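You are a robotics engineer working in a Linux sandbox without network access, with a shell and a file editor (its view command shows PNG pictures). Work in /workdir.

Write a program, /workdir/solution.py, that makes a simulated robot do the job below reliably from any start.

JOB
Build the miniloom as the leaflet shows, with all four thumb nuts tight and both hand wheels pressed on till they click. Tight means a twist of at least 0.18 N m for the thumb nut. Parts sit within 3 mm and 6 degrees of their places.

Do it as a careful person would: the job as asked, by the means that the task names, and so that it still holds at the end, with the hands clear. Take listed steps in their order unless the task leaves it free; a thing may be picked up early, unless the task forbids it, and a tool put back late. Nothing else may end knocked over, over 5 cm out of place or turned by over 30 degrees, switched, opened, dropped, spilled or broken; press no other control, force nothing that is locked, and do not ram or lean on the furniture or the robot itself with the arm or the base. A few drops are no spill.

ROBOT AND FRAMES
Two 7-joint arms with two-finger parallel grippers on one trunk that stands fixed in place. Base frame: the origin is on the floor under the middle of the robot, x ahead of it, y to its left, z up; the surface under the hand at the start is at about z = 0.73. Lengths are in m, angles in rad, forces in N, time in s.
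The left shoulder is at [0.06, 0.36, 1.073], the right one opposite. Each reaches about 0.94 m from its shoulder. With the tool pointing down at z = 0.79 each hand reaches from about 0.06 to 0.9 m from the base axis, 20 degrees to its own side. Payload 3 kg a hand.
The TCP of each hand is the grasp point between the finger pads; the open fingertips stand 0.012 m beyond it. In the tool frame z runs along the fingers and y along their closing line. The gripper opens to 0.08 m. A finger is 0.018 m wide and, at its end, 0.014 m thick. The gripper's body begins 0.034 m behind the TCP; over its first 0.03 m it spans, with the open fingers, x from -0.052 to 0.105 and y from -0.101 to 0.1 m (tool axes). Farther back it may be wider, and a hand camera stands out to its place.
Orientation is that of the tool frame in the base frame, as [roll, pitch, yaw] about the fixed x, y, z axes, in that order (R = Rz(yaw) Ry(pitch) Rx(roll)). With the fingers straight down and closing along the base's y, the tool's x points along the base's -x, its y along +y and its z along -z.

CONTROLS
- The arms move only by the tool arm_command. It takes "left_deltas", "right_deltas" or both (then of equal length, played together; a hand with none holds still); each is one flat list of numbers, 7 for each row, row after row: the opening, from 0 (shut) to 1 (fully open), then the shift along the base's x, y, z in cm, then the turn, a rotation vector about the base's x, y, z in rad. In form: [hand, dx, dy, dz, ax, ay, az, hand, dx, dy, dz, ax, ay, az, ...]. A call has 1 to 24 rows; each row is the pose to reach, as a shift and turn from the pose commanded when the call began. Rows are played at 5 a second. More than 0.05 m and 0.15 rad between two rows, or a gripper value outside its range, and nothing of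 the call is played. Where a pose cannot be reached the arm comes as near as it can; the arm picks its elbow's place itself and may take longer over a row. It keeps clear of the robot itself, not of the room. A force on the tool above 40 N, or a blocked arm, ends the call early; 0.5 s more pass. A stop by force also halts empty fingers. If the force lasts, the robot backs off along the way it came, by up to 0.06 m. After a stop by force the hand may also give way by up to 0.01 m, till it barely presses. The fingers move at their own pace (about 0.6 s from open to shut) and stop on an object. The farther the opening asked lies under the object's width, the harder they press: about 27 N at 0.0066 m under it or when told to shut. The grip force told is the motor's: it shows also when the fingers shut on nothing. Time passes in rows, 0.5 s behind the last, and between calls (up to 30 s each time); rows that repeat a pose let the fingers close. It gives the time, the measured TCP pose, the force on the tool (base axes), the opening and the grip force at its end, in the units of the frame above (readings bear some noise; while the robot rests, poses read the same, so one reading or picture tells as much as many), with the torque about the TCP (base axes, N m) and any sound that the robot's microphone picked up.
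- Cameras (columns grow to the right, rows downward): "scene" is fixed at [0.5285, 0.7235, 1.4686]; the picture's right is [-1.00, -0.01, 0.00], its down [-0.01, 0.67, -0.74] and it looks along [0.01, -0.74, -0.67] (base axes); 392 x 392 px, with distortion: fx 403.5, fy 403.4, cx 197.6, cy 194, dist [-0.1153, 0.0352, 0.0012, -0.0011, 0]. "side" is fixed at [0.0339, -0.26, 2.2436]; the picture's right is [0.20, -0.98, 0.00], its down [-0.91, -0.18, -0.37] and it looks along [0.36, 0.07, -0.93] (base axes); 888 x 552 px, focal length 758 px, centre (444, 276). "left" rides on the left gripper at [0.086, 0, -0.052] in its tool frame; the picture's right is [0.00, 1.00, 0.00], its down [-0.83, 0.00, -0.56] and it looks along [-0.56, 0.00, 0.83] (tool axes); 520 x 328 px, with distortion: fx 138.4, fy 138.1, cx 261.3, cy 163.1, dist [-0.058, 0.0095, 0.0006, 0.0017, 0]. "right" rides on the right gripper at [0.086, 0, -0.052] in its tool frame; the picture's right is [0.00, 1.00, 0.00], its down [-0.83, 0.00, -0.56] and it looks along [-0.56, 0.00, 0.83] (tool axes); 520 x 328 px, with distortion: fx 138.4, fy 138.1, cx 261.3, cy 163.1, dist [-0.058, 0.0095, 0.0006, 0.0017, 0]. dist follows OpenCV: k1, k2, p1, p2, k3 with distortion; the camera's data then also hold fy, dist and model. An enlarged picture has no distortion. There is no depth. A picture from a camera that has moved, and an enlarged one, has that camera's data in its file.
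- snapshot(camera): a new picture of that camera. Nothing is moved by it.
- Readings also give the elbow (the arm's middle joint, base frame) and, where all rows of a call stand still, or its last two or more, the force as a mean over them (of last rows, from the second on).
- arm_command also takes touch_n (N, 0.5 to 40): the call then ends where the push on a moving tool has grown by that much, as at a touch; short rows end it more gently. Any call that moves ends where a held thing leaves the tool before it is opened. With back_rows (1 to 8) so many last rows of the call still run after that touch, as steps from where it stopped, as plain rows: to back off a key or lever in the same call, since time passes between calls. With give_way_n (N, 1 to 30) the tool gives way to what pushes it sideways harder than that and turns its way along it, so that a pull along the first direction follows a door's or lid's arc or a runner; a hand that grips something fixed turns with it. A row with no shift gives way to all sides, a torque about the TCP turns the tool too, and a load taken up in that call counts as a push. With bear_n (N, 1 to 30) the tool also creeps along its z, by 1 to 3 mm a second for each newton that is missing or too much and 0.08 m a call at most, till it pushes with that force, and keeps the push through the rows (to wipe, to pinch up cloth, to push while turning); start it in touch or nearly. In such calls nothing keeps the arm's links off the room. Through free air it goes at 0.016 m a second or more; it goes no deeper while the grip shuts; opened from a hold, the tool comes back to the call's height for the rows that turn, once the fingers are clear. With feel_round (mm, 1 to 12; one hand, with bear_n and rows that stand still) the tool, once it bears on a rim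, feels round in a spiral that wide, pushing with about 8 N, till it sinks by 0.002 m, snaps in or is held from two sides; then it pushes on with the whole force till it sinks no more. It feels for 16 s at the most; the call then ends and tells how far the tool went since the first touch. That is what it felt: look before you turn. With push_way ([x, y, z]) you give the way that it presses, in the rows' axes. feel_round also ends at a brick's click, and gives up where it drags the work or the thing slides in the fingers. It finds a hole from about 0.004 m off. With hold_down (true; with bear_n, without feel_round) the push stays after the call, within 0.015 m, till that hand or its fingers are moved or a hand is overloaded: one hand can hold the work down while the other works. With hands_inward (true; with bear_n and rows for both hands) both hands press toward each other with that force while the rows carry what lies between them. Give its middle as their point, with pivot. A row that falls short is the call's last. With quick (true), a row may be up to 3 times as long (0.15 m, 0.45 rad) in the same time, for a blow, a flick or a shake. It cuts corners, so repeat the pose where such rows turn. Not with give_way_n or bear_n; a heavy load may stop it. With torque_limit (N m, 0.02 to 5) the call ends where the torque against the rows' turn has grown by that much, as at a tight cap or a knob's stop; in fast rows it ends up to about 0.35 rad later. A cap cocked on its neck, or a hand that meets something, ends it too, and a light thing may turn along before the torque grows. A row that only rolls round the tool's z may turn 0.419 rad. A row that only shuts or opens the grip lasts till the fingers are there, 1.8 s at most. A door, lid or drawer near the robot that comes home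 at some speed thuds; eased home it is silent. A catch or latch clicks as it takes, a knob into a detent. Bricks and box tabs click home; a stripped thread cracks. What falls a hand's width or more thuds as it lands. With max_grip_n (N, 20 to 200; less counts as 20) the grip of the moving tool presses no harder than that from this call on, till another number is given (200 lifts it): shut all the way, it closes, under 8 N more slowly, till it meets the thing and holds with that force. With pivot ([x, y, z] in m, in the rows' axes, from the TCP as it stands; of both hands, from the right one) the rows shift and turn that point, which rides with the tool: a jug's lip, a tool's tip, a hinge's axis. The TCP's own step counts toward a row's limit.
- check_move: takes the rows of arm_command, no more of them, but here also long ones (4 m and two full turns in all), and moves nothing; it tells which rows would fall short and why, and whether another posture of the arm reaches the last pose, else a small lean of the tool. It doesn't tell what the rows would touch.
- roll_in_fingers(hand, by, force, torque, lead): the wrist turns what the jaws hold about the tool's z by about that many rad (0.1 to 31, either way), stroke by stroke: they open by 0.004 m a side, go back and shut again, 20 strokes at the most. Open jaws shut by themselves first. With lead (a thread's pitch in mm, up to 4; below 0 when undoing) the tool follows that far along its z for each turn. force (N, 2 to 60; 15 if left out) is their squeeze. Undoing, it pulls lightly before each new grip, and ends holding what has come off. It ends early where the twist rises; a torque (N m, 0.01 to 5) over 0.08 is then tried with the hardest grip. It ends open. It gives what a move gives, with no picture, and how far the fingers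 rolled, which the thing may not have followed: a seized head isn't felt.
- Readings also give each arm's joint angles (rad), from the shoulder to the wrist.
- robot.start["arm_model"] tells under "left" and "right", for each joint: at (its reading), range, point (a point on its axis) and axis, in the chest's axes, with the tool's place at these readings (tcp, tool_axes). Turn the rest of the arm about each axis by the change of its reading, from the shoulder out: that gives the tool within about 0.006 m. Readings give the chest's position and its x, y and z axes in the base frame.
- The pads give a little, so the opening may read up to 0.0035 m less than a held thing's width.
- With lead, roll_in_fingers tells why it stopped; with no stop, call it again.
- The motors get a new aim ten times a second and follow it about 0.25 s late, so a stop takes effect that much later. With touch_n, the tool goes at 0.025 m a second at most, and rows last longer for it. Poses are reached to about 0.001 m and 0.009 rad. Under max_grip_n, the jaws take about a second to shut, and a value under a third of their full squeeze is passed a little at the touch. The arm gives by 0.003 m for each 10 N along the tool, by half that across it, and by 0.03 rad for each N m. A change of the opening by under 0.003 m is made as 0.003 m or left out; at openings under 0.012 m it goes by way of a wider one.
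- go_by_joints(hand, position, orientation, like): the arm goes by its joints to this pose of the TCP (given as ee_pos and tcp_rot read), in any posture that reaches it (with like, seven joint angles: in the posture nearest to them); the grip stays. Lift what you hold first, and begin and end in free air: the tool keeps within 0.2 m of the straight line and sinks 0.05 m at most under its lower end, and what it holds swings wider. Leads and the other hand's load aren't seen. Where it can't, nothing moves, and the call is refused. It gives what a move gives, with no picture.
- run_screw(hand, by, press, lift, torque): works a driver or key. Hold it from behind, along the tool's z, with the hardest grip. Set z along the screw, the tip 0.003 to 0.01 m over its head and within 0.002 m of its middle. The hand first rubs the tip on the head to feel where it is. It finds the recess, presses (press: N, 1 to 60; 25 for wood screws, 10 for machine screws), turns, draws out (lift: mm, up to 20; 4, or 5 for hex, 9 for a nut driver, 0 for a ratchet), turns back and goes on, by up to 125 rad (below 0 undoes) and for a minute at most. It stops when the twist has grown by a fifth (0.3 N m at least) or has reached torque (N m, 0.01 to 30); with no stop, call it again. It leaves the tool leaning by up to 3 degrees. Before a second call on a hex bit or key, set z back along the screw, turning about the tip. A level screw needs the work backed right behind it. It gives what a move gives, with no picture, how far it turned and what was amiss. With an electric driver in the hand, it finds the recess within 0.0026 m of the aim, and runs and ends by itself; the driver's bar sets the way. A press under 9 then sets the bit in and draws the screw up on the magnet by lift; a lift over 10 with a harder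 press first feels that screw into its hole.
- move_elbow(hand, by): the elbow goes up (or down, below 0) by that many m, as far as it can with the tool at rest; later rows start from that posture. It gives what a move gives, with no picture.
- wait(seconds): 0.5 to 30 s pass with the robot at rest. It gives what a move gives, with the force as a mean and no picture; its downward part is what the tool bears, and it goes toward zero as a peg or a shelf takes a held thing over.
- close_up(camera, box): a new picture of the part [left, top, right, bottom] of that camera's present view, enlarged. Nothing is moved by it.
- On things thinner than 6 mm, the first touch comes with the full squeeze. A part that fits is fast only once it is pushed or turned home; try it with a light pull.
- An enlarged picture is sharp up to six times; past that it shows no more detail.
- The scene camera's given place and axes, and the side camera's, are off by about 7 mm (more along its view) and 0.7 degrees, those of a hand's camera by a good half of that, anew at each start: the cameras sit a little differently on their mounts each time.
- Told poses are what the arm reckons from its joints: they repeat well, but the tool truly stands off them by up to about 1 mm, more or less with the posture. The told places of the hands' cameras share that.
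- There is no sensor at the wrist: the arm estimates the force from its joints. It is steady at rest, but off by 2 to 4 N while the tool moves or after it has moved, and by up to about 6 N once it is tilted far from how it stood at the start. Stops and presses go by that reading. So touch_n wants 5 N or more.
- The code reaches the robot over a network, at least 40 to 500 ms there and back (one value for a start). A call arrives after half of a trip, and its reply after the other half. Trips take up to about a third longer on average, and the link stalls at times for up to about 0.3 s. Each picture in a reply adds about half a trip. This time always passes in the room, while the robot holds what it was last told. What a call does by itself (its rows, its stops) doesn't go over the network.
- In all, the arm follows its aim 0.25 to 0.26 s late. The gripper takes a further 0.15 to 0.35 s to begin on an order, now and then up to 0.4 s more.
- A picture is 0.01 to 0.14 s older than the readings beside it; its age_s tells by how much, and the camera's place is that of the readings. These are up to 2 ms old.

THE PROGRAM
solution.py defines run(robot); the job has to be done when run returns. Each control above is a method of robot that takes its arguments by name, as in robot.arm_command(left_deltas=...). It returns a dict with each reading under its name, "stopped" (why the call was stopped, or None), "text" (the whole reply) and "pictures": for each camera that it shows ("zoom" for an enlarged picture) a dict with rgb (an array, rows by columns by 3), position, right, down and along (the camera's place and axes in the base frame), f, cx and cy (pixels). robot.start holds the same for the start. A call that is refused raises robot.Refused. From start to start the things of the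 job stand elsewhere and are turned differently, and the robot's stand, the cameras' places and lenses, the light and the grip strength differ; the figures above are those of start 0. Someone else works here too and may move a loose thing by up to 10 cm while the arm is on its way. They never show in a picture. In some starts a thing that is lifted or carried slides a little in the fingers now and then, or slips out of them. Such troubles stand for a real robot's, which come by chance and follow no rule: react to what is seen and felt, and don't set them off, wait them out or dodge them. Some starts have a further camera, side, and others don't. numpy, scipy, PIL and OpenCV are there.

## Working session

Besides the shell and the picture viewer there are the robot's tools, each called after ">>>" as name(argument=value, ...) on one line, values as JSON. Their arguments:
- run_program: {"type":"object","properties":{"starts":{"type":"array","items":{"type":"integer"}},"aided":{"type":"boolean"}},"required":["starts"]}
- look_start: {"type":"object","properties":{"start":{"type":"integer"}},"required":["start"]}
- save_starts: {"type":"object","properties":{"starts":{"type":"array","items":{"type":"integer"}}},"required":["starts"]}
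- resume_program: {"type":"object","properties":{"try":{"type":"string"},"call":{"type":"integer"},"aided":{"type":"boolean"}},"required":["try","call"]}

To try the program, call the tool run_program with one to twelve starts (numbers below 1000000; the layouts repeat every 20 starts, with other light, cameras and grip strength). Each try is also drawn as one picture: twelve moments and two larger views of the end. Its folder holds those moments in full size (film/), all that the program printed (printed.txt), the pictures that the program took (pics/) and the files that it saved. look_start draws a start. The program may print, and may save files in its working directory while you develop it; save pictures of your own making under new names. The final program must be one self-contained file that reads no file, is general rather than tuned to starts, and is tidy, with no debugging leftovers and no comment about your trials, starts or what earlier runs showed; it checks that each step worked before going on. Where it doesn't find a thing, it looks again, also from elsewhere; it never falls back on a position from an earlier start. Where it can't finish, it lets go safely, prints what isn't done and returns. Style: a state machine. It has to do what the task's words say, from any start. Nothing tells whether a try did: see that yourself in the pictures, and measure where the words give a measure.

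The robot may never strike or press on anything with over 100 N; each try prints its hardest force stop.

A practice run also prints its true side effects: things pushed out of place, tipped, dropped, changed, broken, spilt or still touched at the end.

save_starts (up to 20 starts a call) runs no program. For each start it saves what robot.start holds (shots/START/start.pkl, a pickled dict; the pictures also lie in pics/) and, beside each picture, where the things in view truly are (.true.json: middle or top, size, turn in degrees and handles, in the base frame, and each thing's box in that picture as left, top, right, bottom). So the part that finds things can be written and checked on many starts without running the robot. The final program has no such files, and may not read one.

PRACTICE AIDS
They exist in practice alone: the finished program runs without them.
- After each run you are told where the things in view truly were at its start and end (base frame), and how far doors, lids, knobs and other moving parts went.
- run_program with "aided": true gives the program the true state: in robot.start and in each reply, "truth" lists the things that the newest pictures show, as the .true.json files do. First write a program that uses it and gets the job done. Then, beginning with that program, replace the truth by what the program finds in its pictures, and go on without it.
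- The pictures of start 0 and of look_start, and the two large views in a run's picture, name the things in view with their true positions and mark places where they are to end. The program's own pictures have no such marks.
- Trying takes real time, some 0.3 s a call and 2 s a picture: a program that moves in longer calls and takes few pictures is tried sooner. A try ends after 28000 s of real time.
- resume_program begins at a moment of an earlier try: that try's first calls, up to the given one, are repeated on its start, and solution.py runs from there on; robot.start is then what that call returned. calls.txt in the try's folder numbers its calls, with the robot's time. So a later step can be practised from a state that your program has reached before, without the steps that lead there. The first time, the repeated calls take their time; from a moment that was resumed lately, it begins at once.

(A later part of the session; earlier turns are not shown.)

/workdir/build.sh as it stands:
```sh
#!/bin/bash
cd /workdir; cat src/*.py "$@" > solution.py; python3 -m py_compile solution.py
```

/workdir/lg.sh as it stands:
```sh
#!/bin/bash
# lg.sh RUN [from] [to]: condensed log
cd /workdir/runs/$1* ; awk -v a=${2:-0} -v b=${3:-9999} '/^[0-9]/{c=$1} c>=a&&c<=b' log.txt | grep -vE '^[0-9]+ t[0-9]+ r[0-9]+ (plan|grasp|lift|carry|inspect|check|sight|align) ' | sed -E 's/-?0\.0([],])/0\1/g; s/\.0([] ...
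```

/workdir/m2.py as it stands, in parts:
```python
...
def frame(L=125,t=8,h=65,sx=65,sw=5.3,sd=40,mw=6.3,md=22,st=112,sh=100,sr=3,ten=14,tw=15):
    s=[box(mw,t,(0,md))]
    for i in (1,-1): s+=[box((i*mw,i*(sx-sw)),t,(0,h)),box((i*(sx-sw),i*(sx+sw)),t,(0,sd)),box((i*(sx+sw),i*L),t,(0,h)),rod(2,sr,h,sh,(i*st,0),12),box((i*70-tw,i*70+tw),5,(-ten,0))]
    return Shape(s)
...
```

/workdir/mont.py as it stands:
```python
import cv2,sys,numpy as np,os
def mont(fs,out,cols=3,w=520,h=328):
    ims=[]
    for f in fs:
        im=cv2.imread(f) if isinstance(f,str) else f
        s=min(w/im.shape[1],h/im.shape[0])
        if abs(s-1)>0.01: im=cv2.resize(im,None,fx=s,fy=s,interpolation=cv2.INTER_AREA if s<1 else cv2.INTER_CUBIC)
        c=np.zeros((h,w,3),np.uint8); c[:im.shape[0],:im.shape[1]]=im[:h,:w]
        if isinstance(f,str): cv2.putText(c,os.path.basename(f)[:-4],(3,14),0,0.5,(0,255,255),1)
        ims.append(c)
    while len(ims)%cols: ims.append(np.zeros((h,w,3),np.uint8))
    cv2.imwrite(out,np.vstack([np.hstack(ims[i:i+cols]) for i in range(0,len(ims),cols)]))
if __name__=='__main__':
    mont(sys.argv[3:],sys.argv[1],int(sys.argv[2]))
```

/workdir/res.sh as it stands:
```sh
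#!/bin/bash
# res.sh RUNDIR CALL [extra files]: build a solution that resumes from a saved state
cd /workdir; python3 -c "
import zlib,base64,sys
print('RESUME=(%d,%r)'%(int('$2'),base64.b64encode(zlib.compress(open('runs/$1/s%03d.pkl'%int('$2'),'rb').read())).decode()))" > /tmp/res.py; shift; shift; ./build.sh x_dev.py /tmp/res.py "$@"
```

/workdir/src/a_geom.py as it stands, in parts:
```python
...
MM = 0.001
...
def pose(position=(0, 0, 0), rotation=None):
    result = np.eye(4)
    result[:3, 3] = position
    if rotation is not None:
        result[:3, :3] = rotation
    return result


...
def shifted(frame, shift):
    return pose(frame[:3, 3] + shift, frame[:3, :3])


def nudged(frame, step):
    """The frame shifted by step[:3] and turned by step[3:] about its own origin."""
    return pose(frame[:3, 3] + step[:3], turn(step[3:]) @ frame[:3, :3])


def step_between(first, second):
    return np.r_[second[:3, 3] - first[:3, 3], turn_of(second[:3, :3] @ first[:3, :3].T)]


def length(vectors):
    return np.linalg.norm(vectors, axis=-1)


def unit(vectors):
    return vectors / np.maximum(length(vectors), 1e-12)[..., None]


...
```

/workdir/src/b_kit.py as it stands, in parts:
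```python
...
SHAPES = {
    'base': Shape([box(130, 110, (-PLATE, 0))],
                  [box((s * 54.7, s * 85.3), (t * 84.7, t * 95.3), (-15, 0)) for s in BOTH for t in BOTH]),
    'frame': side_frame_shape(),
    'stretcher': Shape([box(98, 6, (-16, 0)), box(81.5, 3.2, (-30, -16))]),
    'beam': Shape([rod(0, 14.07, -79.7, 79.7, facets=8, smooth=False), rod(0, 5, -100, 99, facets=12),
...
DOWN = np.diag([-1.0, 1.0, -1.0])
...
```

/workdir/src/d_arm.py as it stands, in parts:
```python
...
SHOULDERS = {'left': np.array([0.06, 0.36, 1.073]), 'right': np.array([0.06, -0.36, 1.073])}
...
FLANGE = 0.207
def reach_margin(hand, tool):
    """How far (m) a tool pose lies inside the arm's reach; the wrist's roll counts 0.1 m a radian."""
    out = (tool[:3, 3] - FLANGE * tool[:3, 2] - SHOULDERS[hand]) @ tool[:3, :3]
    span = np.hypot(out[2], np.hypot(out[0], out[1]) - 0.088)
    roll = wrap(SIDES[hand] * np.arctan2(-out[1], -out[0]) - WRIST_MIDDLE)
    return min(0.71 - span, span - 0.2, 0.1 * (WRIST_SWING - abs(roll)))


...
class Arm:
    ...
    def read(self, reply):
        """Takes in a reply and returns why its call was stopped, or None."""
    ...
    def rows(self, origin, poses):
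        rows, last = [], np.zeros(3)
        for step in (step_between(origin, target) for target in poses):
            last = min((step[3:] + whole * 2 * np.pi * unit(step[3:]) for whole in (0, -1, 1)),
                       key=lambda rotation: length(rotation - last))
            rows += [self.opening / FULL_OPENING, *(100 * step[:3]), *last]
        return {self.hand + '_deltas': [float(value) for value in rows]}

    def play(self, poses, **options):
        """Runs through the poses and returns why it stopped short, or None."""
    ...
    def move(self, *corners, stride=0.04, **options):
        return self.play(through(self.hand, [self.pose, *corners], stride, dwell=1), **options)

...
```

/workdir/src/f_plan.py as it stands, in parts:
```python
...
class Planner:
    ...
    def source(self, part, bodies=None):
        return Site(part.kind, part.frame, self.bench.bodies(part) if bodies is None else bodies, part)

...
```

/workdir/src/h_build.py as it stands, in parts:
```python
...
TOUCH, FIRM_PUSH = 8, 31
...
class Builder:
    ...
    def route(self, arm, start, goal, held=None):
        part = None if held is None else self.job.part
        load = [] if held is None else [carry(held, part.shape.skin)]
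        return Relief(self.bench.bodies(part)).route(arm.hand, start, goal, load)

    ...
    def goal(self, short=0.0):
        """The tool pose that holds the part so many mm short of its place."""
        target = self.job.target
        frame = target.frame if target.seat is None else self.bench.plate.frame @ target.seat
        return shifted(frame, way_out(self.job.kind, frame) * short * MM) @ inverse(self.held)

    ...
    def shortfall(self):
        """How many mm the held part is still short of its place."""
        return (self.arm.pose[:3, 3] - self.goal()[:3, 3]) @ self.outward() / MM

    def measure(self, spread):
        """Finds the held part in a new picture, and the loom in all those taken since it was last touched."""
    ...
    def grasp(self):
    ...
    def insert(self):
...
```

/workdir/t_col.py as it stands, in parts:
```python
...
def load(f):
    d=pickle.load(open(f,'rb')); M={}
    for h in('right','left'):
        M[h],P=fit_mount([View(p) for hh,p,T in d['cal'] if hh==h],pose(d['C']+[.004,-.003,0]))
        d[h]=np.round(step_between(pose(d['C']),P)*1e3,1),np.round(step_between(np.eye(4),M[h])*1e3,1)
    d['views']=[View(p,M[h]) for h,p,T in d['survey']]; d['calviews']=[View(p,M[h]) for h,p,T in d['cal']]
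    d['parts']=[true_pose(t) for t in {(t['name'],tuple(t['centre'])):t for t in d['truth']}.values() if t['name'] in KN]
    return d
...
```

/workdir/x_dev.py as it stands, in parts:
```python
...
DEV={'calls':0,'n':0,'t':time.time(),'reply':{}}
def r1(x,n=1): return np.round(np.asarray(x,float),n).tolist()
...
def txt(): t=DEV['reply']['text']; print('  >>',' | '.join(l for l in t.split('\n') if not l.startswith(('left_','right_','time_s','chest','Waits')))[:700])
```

```bash
cd /workdir && W=150 ./lg.sh 019_start26 215; echo; W=330 ./lg.sh 019_start24 100; echo; for s in 21 22 23 24 26 27 32; do echo -n "$s: "; awk '/approach ==/{k=$7} /^[0-9].* insert /{printf "%s ", substr(k,1,3)} /feel:/{printf "(feel) "} / search /{printf "SEARCH "} /ASIDE/{printf "[aside %s] ",k}' runs/019_start$s/log.txt; echo; done; grep -h feel: runs/019*/log.txt | head -5; grep -h -o 'MISSING.*' runs/019_start{21,22,23,24,26,27,28,30,32}/log.txt | tr '\n' ' '
```

```text
215 t425 r485 approach == left rail mid -12 pitch 0 cost 0.7 from [35 285 -14] to [107 1 83] 
   locate rail 0.99 [0.3 0.8 0.1 0 0 0.1]
   held [0.97 0.94] 155 [0.9 1.3 0.2 -0.3 0.5 1]
   loom [0.93 0.91] 448 [0.6 -0.2 0 0.9 -0.6 3.4]
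   held [0.96 0.92] 136 [0.1 -0.1 0.1 0 -0.2 -0.1]
   loom [0.94 0.91] 561 [0.4 -0.4 -0.1 2.8 -1.6 1.3]
230 t454 r511 insert short 39.5 err [-0.5 2.2 0 -5.6 2.9 9] F [-0.4 0 0.4] w 23.4
   held [0.97 0.94] 162 [0 0 0.1 0 -0.8 0.5]
   loom [0.93 0.86] 301 [0.5 -0.5 -0.3 2.5 -0.9 0.3]
   held [0.95 0.87] 137 [-0.3 0 0.1 0 0.8 -1.8]
   loom [0.93 0.88] 583 [0.3 -0.5 -0.1 3.3 -1.3 1.1]
236 t459 r518 insert short 37.0 err [1.7 3.8 0 2.1 -5.6 9.4] F [0.8 -0.8 -0.2] w 23.4
   held [0.97 0.96] 167 [0.1 0 -0.2 0 -0.2 -0.5]
   loom [0.92 0.89] 315 [0.3 -0.5 0 2.5 -0.9 1]
   held [0.96 0.92] 136 [0.2 -0.2 0.1 0 1.4 -0.1]
   loom [0.94 0.91] 616 [0.1 -0.3 0 3.5 -1.4 1.5]
242 t463 r524 insert short 37.2 err [2.2 4.8 0 -2 0.7 8.7] F [-0.3 -1 -0.6] w 23.4
244 t466 r527 recover 

108 t255 r252 approach == left frame mid 20 pitch 0 cost 0.7 from [25 180 -4] to [0 -90 0] 
   locate frame 0.78 [-0.5 0 0.1 0 0 11.4]
   held [0.98 0.96] 147 [-0.5 0.1 0 0.4 -10.8 -5.7]
   loom [0.99 0.88] 361 [-0.3 0 1 0.8 -0.7 8.5]
121 t289 r279 recover 

21: fra fra fra str bea [aside beam] bea kee kee rai rai nut (feel) nut (feel) nut SEARCH SEARCH SEARCH SEARCH SEARCH 
22: SEARCH SEARCH SEARCH fra fra fra 
23: SEARCH [aside block] fra fra str bea bea kee kee kee rai rai nut (feel) nut (feel) nut (feel) [aside nut] 
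24: SEARCH SEARCH SEARCH 
26: fra fra str bea [aside beam] bea kee kee kee rai rai rai rai 
27: SEARCH SEARCH SEARCH SEARCH SEARCH 
32: fra [aside keeper] SEARCH SEARCH SEARCH SEARCH SEARCH 
   feel: the left tool went since the first touch: [-0.0012, -0.0001, -0.0001] | stopped in row 3 (left hand): it sank and bears again, or is held from two sides; the commanded pose is now the measured one
   feel: the right tool went since the first touch: [-0.0006, -0.0008, -0.0062] | stopped in row 3 (right hand): it sank and bears again, or is held from two sides; the commanded pose is now the measured one
   feel: the right tool went since the first touch: [0.0003, 0.0, -0.0058] | stopped in row 3 (right hand): it sank and bears again, or is held from two sides; the commanded pose is now the measured one
   feel: the right tool went since the first touch: [-0.0001, -0.002, -0.0001] | stopped in row 3 (right hand): it sank and bears again, or is held from two sides; the commanded pose is now the measured one
   feel: the right tool went since the first touch: [0.0, -0.0007, -0.0002] | stopped in row 3 (right hand): it sank and bears again, or is held from two sides; the commanded pose is now the measured one
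MISSING [] MISSING ['nut'] MISSING ['nut'] MISSING ['nut'] MISSING ['nut'] MISSING ['nut'] MISSING ['block'] MISSING ['block'] MISSING ['block'] MISSING [] MISSING ['block'] MISSING [] MISSING ['stretcher', 'nut'] MISSING ['stretcher'] MISSING ['stretcher'] MISSING [] MISSING [] MISSING ['heddle'] MISSING ['heddle'] MISSING ['heddle'] MISSING ['heddle'] MISSING ['heddle'] MISSING ['heddle'] MISSING [] MISSING ['block'] MISSING [] MISSING [] MISSING ['frame'] MISSING ['frame'] MISSING ['frame'] MISSING ['frame'] MISSING ['frame'] 
```

```bash
cd /workdir && for s in 21 23; do echo "start $s"; awk '/approach ==/{if($7=="nut")printf "\n%s: ",$6} / screw /{match($0,/ h [0-9.]+/); printf "%s",substr($0,RSTART+2,RLENGTH-2); if($NF>5)printf "(gf %s)",$NF} /torque grew/{printf "*"}' runs/019_start$s/log.txt; echo; done; W=260 ./lg.sh 019_start23 520 | tail -8;  W=200 ./lg.sh 019_start20 | head -5
```

```text
start 21

left:  5.4(gf 28.2) 6.0 5.3 5.0 4.3 3.6 2.9 2.2 1.5 0.9 0.3 0.7 0.3* 0.8*
right:  5.7(gf 28.9) 6.2 5.5 4.7 4.0 3.3 2.5 1.7 1.0 0.5* 0.3 0.6* 0.5*
left:  5.5(gf 29.5) 6.1 5.4 4.8 4.1 3.5 2.7 2.0 1.3 0.6* 0.4 0.3* 0.3 0.3 0.3* 0.8 0.3 0.6* 0.4
start 23

right:  5.6(gf 35.4) 6.2 5.5 5.0 4.2 3.5 2.7 1.7 1.0* 0.8 0.3* 0.7*
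right:  6.3(gf 34.3) 6.2 5.5 5.2 4.5 3.5 2.8 1.8 1.2 0.7* 0.6*
right:  6.2(gf 34.9) 6.5 5.8 4.9 4.2 3.9 3.2 2.3 1.7 0.9 0.3* 0.6 0.3* 0.6*
right: 
523 t1065 r1951 release short -0.4 err [-0.1 -0.6 0 2 -2.2 1281.7] F [-1.8 0.7 1.5] w 37.0 h 0.4 proofs 2 roll -0.5 gf 0.1
   loom [0.89 0.85] 249 [0.9 0.1 0.6 -0.6 0.7 -2.7]
   locate nut 0.98 [0.7 0.7 0 0 0 -12.5]
526 t1069 r1957 approach == right nut mid 0 pitch 15 cost 2.2 from [-79 -349 -14] to [-62 -272 -14] ASIDE
   locate nut 0.82 [0.2 0.5 0 0 0 48.6]
   stop: stopped in row 5 (right hand): the arm was blocked (arm near the robot's body); the commanded pose is now the 
      at [-13.5 -72.7 69.2]
536 t1090 r1975 recover 
0 t0 r0 find_plate 
3 t6 r5 calibrate 
12 t29 r20 recover 
14 t33 r23 search 
   found beam[32 -335]0.76 beam[60 360]0.72 keeper[42 233]0.85 keeper[4 -250]0.74 rail[55 282]0.84 rail[99 -527]0.76 block[-149 -328]0.69 nut[-150 -231]0.73 nut[-155 -469]0.70 heddle[27 -397]0.54 nut[
```

```bash
cd /workdir && python3 - <<'E'
from mont import mont
import glob
mont([sorted(glob.glob(f'runs/019_start{s}/film/*.png'))[-1] for s in (26,24,23,20,25,31)],'/tmp/v.jpg',3,420,420)
E
```

```text
(no output)
```

View /tmp/v.jpg

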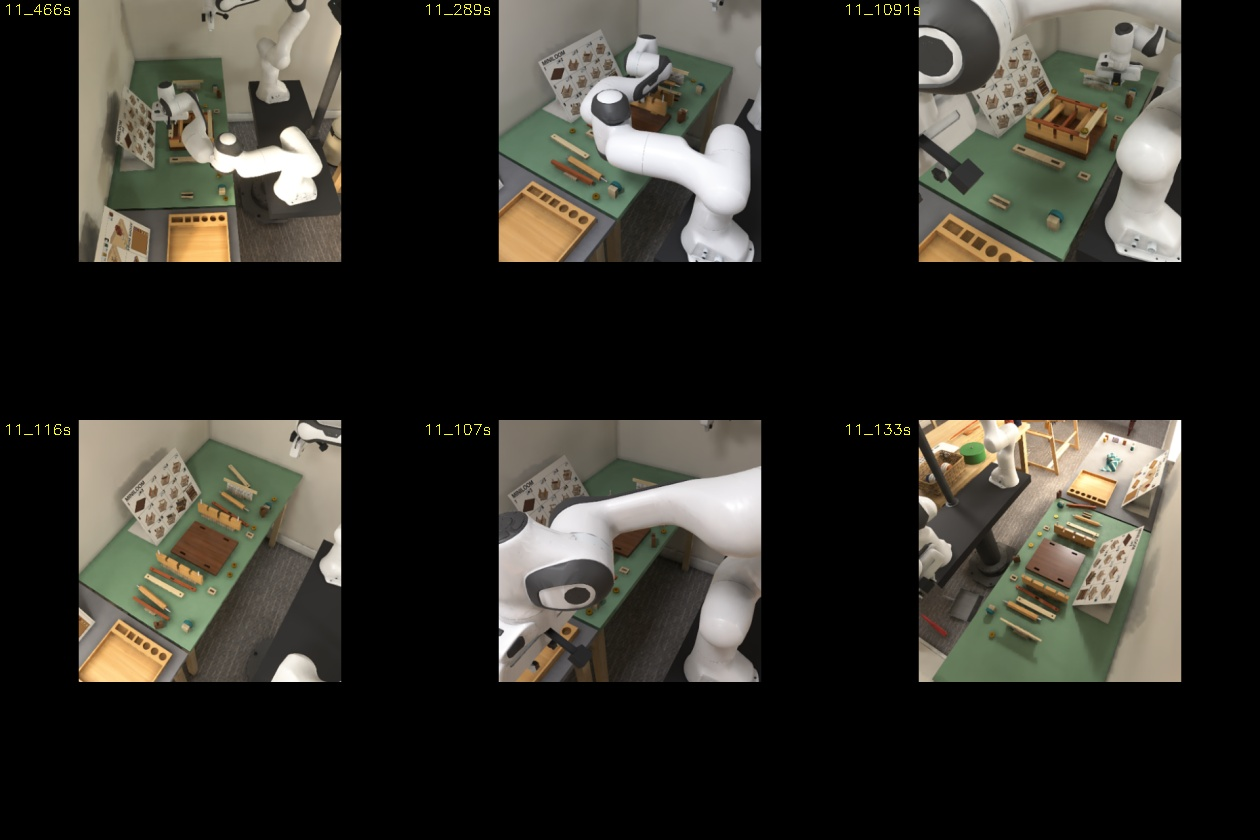

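```bash
cd /workdir; cat > /tmp/e.py <<'E'
def EXP(B,n):
    R=B.robot; a=B.arm
    def q(tag,r=None,h='left'):
        r=r or DEV['reply']; print(tag,r['time_s'],r1(r[h+'_joint angles'],2),r1(r[h+'_elbow'],2),r[h+'_ee_pos'],r.get('stopped'))
    q('now',R.start); q('right',R.start,'right'); print([l for l in R.start['text'].split('\n') if not l.startswith(('left_','right_','time','chest'))])
    a.move(shifted(a.pose,Z*.1+Y*.05)); q('up')
    for by in (.1,.3):
        try: a.read(R.move_elbow(hand='left',by=by)); q('elbow'); txt()
        except R.Refused as e: print(e)
    for p in ((.32,.7,1.12),(.6,-.1,1.0),(.42,.6,1.12),(.6,-.1,1.0),(.5,.6,1.1),(.6,-.1,1.0),(.35,.35,.95),(.6,-.1,1.0)):
        a.move(pose(p,DOWN)); q('')
    a.move(pose((.35,.35,.95),DOWN)); a.read(R.move_elbow(hand='left',by=.2)); q('elbow'); txt()
    a.move(pose((.6,-.1,1.0),DOWN)); q('')
    r=DEV['reply']; j=r['left_joint angles']
    a.read(R.go_by_joints(hand='left',position=r['left_ee_pos'],orientation=r['left_tcp_rot'],like=[.7,j[1],0,j[3],0,j[5],j[6]])); q('joints'); txt()
    a.move(pose((.35,.35,.95),DOWN)); q('');  a.move(pose((.6,-.1,1.0),DOWN)); q('')
E
./res.sh 019_start24 121 /tmp/e.py
```

```text
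(no output)
```

>>> resume_program(try="019_start24", call=121)

```text
start 24: the program ran to its end; ended at 355 s after 19 calls; force stops 0; side effects: sl frame0 is still touched; picture: runs/020_start24/film.png
truly, at the start (base frame, m): side frame middle [0.58, 0.145, 0.79], turned -90.0 degrees; keeper strip middle [0.593, 0.102, 0.735], turned -92.0 degrees; cross rail middle [0.691, 0.254, 0.736], turned -6.0 degrees; loom beam middle [0.552, 0.32, 0.743], turned -95.0 degrees; heddle block middle [0.375, 0.055, 0.76], turned 108.0 degrees; side frame middle [0.58, -0.215, 0.79], turned -90.0 degrees; keeper strip middle [0.583, -0.275, 0.735], turned -82.0 degrees; cross rail middle [0.572, -0.334, 0.736], turned 0.0 degrees; loom beam middle [0.603, -0.39, 0.743], turned -85.0 degrees; heddle block middle [0.375, -0.139, 0.76], turned -28.0 degrees; stretcher middle [0.58, 0.368, 0.747], turned 0.0 degrees; small heddle middle [0.58, -0.438, 0.773], turned 0.0 degrees; thumb nut middle [0.743, 0.173, 0.736], turned 102.0 degrees; thumb nut middle [0.445, 0.401, 0.736], turned 167.0 degrees; hand wheel middle [0.4, 0.34, 0.761], turned 90.0 degrees; thumb nut middle [0.376, 0.01, 0.736], turned 68.0 degrees
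truly, at the end (base frame, m): side frame middle [0.581, -0.1, 0.987], turned 90.0 degrees; keeper strip middle [0.593, 0.102, 0.735], turned -92.0 degrees; cross rail middle [0.691, 0.254, 0.736], turned -6.0 degrees; loom beam middle [0.552, 0.32, 0.743], turned -95.0 degrees; heddle block middle [0.375, 0.055, 0.76], turned 108.0 degrees; side frame middle [0.58, -0.215, 0.79], turned -90.0 degrees; keeper strip middle [0.583, -0.275, 0.735], turned -82.0 degrees; cross rail middle [0.572, -0.334, 0.736], turned 0.0 degrees; loom beam middle [0.603, -0.39, 0.743], turned -85.0 degrees; heddle block middle [0.375, -0.139, 0.76], turned -28.0 degrees; stretcher middle [0.58, 0.368, 0.747], turned 0.0 degrees; small heddle middle [0.58, -0.438, 0.773], turned 0.0 degrees; thumb nut middle [0.743, 0.173, 0.736], turned 102.0 degrees; thumb nut middle [0.445, 0.401, 0.736], turned 167.0 degrees; hand wheel middle [0.4, 0.34, 0.761], turned 90.0 degrees; thumb nut middle [0.376, 0.01, 0.736], turned 68.0 degrees
now 288.8 [2.86, -1.62, -1.59, 1.71, -1.62, 1.56, -1.71] [0.39, 0.37, 1.06] [0.5352, -0.0851, 0.8406] None
right 288.8 [-0.66, -0.46, 0.13, 2.36, 0.06, 1.25, -0.56] [0.01, -0.31, 1.39] [0.4203, -0.5599, 1.1402] None
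['left hand out of reach, approached as far as the arm can: row 1 (row 1: joint 1 at its end (1 is at the shoulder); short by 0.004 m and 0.0 rad)', "left joints allow a turn about the tool's z of: [1.92, -3.665]"]
up 290.5 [2.71, -1.4, -1.52, 1.83, -1.39, 1.58, -1.73] [0.38, 0.42, 1.13] [0.5358, -0.0356, 0.9403] None
elbow 292.1 [2.74, -0.98, -1.78, 1.86, -1.04, 1.24, -1.84] [0.34, 0.39, 1.23] [0.5357, -0.0352, 0.9406] None
  >> 
elbow 293.6 [2.86, -0.71, -2.02, 1.89, -0.75, 1.04, -1.98] [0.3, 0.35, 1.29] [0.5358, -0.0353, 0.9407] None
  >> left hand out of reach, approached as far as the arm can: row 1
 300.5 [0.32, -0.83, -0.98, 2.31, -0.67, 1.42, -0.35] [-0.11, 0.49, 1.32] [0.3193, 0.7005, 1.1201] None
 308.3 [0.95, 0.59, -0.32, 1.44, 0.19, 1.15, 0.6] [0.22, 0.18, 1.29] [0.6005, -0.1002, 1.0004] None
 313.1 [0.44, -0.64, -0.87, 2.32, -0.49, 1.3, -0.17] [-0.04, 0.48, 1.36] [0.42, 0.5997, 1.1193] None
 318.8 [0.95, 0.59, -0.32, 1.44, 0.19, 1.14, 0.6] [0.22, 0.18, 1.29] [0.6006, -0.0998, 1.0005] None
 324.2 [0.55, -0.3, -0.97, 2.17, -0.26, 1.16, -0.29] [0.05, 0.44, 1.39] [0.5003, 0.5995, 1.0993] None
 329.6 [0.96, 0.59, -0.32, 1.44, 0.19, 1.14, 0.6] [0.22, 0.18, 1.29] [0.5997, -0.1002, 1.0005] None
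 333.4 [0.5, -0.73, -0.59, 2.99, -0.51, 0.86, 0.39] [-0.06, 0.48, 1.35] [0.3497, 0.3502, 0.9502] None
 337.0 [0.96, 0.59, -0.33, 1.44, 0.2, 1.14, 0.6] [0.22, 0.18, 1.29] [0.6002, -0.0998, 0.9997] None
elbow 342.1 [0.31, -0.68, -0.35, 3.01, -0.3, 0.8, 0.25] [-0.06, 0.43, 1.37] [0.3497, 0.3502, 0.9503] None
  >> left hand out of reach, approached as far as the arm can: row 1
 345.8 [0.74, 0.56, -0.05, 1.45, 0.03, 1.13, 0.69] [0.24, 0.2, 1.3] [0.5996, -0.1, 1.0003] None
joints 346.9 [0.7, 0.56, 0.0, 1.45, -0.0, 1.13, 0.71] [0.24, 0.21, 1.3] [0.6, -0.1, 1.0006] None
  >> 
 350.6 [0.26, -0.67, -0.29, 3.02, -0.26, 0.79, 0.21] [-0.06, 0.42, 1.37] [0.3491, 0.3504, 0.9495] None
 354.3 [0.7, 0.56, 0.01, 1.44, -0.0, 1.13, 0.71] [0.24, 0.21, 1.29] [0.6004, -0.1002, 1.0004] None
```

```bash
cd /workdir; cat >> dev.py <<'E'
import pickle
def state(run,call):
    class U(pickle.Unpickler):
        def persistent_load(s,p): return None if p[0]=='robot' else globals()[p[1]] if p[0]=='class' else SHAPES[p[1]] if p[0]=='shape' else np.zeros(p[1],np.float32)
    return U(open(glob.glob(f'/workdir/runs/{run}*/s{call:03d}.pkl')[0],'rb')).load()[0]
def r1(x,n=1): return np.round(np.asarray(x,float),n).tolist()
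E
cat > /tmp/t.py <<'E'
import sys; sys.path.insert(0,'/workdir')
from dev import *
B=state('019_start23',536); T=B.arm.pose; print(np.round(T,3), reach_margin('right',T))
f=T[:3,3]-FLANGE*T[:3,2]-SHOULDERS['right']; p=f-T[:3,2]*(f@T[:3,2]); w=f-.088*unit(p); print('wrist',r1(w,3),length(w[:2]))
print(np.round(B.goal(40),3))
for c in B.route(B.arm,B.job.source.frame@B.job.grasp.tool,B.goal(40),B.held): print(r1(c[:3,3],3),r1(reach_margin('right',c),3))
E
python3 /tmp/t.py; python3 -c "
import cv2
im=cv2.imread('/workdir/runs/019_start23/film.png'); cv2.imwrite('/tmp/v.jpg',im[600:])"
```

```text
[[ 0.25  -0.966  0.061  0.326]
 [-0.934 -0.257 -0.248 -0.28 ]
 [ 0.255  0.005 -0.967  0.816]
 [ 0.     0.     0.     1.   ]] 0.004416681930675681
wrist [0.177, 0.088, -0.051] 0.19790786543609093
[[ 0.933  0.259  0.25   0.34 ]
 [ 0.25  -0.966  0.067 -0.207]
 [ 0.259  0.    -0.966  0.786]
 [ 0.     0.     0.     1.   ]]
[0.325, -0.281, 0.815] 0.004
[0.34, -0.207, 0.815] -0.002
[0.34, -0.207, 0.786] 0.012
```

View /tmp/v.jpg

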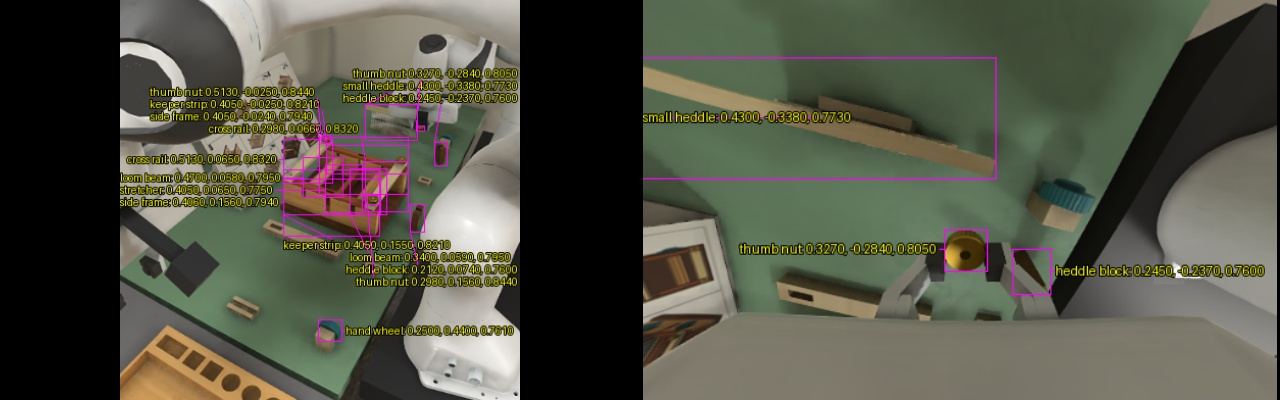

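```bash
cd /workdir && cat > /tmp/e.py <<'E'
def EXP(B,n):
    R=B.robot; a=B.arm; entry=B.entries[0]; rng=np.random.default_rng(1)
    for i in range(9):
        ang=rng.uniform(0,6.28); off=np.r_[np.array([np.cos(ang),np.sin(ang)])*rng.uniform(.6,1.6)*MM,0,0,0,rng.uniform(-.008,.008)]; out=[]
        for m in range(3):
            G=lambda s: nudged(B.goal(s),off); P0=B.bench.plate.frame
            a.move(G(entry+2.5),stride=.003); a.move(G(entry+2),G(-2),stride=.003,touch_n=TOUCH); s0=B.shortfall(); t0=DEV['reply']['time_s']; why=''
            if s0>3:
                if m==0: why=a.play([a.pose]*3,bear_n=8,feel_round=2.5,push_way=[0,0,-1]) or ''
                else:
                    T=a.pose; N=44
                    sp=[nudged(T,np.r_[np.array([np.cos(k*1.1),np.sin(k*1.1)])*(0.6+2.2*k/N)*MM,-2.2*MM*(m==1),0,0,0.012*np.sin(k*.67)]) for k in range(N)]
                    for j in range(0,N,11):
                        o=sp[j-1] if j else T
                        why=a.read(R.arm_command(**a.rows(o,sp[j:j+11]),**({} if m==1 else dict(bear_n=6)))) or ''
                        if B.shortfall()<s0-1.5: break
                    why+=f' {j//11}'
                s1=B.shortfall(); a.move(shifted(a.pose,-Z*(s1+2)*MM),stride=.003,touch_n=TOUCH)
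            else: s1=s0
            s2=B.shortfall(); t=DEV['reply']['time_s']-t0
            a.move(shifted(a.pose,Z*(entry+12-s2)*MM),stride=.006); B.views=[]; B.measure(5); a.move(B.goal(entry+5),stride=.005); B.measure(2.5)
            out.append(f"m{m} {s0:.0f}>{s1:.0f}>{s2:.0f} {t:.0f}s d{length(step_between(P0,B.bench.plate.frame)[:2])*1e3:.1f} {why[30:55] if m==0 else why[-20:]}")
        print(r1(off[[0,1,5]]*1e3),' | '.join(out))
E
./res.sh 019_start28 55 /tmp/e.py
```

```text
(no output)
```

>>> resume_program(try="019_start28", call=55)

```text
start 28: the program ran to its end; ended at 468 s after 235 calls; force stops 0; side effects: sl frame1 is still touched; picture: runs/021_start28/film.png
truly, at the start (base frame, m): side frame middle [0.58, 0.095, 0.79], turned -90.0 degrees; keeper strip middle [0.572, 0.148, 0.735], turned -90.0 degrees; cross rail middle [0.58, 0.202, 0.736], turned 0.0 degrees; loom beam middle [0.596, 0.257, 0.743], turned -84.0 degrees; heddle block middle [0.386, 0.02, 0.76], turned -49.0 degrees; side frame middle [0.58, -0.265, 0.79], turned -90.0 degrees; keeper strip middle [0.57, -0.312, 0.735], turned -91.0 degrees; cross rail middle [0.487, -0.366, 0.736], turned -3.0 degrees; loom beam middle [0.612, -0.436, 0.743], turned -86.0 degrees; heddle block middle [0.374, -0.192, 0.76], turned 34.0 degrees; stretcher middle [0.58, 0.318, 0.747], turned 0.0 degrees; small heddle middle [0.58, -0.488, 0.773], turned 0.0 degrees; thumb nut middle [0.369, -0.09, 0.736], turned 108.0 degrees; thumb nut middle [0.433, 0.201, 0.736], turned -39.0 degrees; hand wheel middle [0.4, 0.29, 0.761], turned 90.0 degrees; thumb nut middle [0.445, -0.428, 0.736], turned -98.0 degrees
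truly, at the end (base frame, m): side frame middle [0.58, 0.095, 0.79], turned -90.0 degrees; keeper strip middle [0.572, 0.148, 0.735], turned -90.0 degrees; cross rail middle [0.58, 0.202, 0.736], turned 0.0 degrees; loom beam middle [0.596, 0.257, 0.743], turned -84.0 degrees; heddle block middle [0.386, 0.02, 0.76], turned -49.0 degrees; side frame middle [0.559, -0.168, 0.811], turned -88.0 degrees; keeper strip middle [0.57, -0.312, 0.735], turned -91.0 degrees; cross rail middle [0.487, -0.366, 0.736], turned -3.0 degrees; loom beam middle [0.612, -0.436, 0.743], turned -86.0 degrees; heddle block middle [0.374, -0.192, 0.76], turned 34.0 degrees; stretcher middle [0.58, 0.318, 0.747], turned 0.0 degrees; small heddle middle [0.58, -0.488, 0.773], turned 0.0 degrees; thumb nut middle [0.369, -0.09, 0.736], turned 108.0 degrees; thumb nut middle [0.433, 0.201, 0.736], turned -39.0 degrees; hand wheel middle [0.4, 0.29, 0.761], turned 90.0 degrees; thumb nut middle [0.445, -0.428, 0.736], turned -98.0 degrees
[-1.5, -0.1, -5.7] m0 -0>-0>-0 0s d1.1  | m1 1>1>1 0s d0.4  | m2 1>1>1 0s d0.8 
[0.9, -0.3, -1.2] m0 14>1>0 7s d0.7  it sank and bears again, | m1 14>12>12 10s d0.2  2 | m2 14>12>12 4s d0.2  0
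[0.5, -0.9, 0.8] m0 14>1>1 5s d0.3  it sank and bears again, | m1 14>13>12 12s d0.6  3 | m2 14>12>11 7s d0.6  1
[1.3, 0.2, 0.6] m0 14>1>1 7s d0.6  it sank and bears again, | m1 13>13>0 13s d0.2  3 | m2 14>9>0 10s d1.0  2
[-0.7, 1.2, -3.1] m0 14>1>1 7s d0.2  it sank and bears again, | m1 13>12>0 10s d2.2  2 | m2 14>10>0 8s d0.4  1
[-0.7, 0.2, -1.6] m0 13>1>1 5s d0.3  it sank and bears again, | m1 12>10>1 8s d0.7  1 | m2 13>7>1 7s d0.3  1
[0.2, 0.8, 4.0] m0 14>0>0 7s d0.4  it sank and bears again, | m1 14>12>12 12s d0.8  3 | m2 13>8>0 10s d0.5  2
[-0.2, 1.1, 7.7] m0 13>0>0 7s d0.4  it sank and bears again, | m1 14>12>1 7s d1.3  1 | m2 14>12>1 10s d0.7  2
[1.3, -0.3, 0.7] m0 14>1>1 8s d0.9  it sank and bears again, | m1 9>7>0 4s d0.4  0 | m2 13>7>0 7s d0.6  1
```

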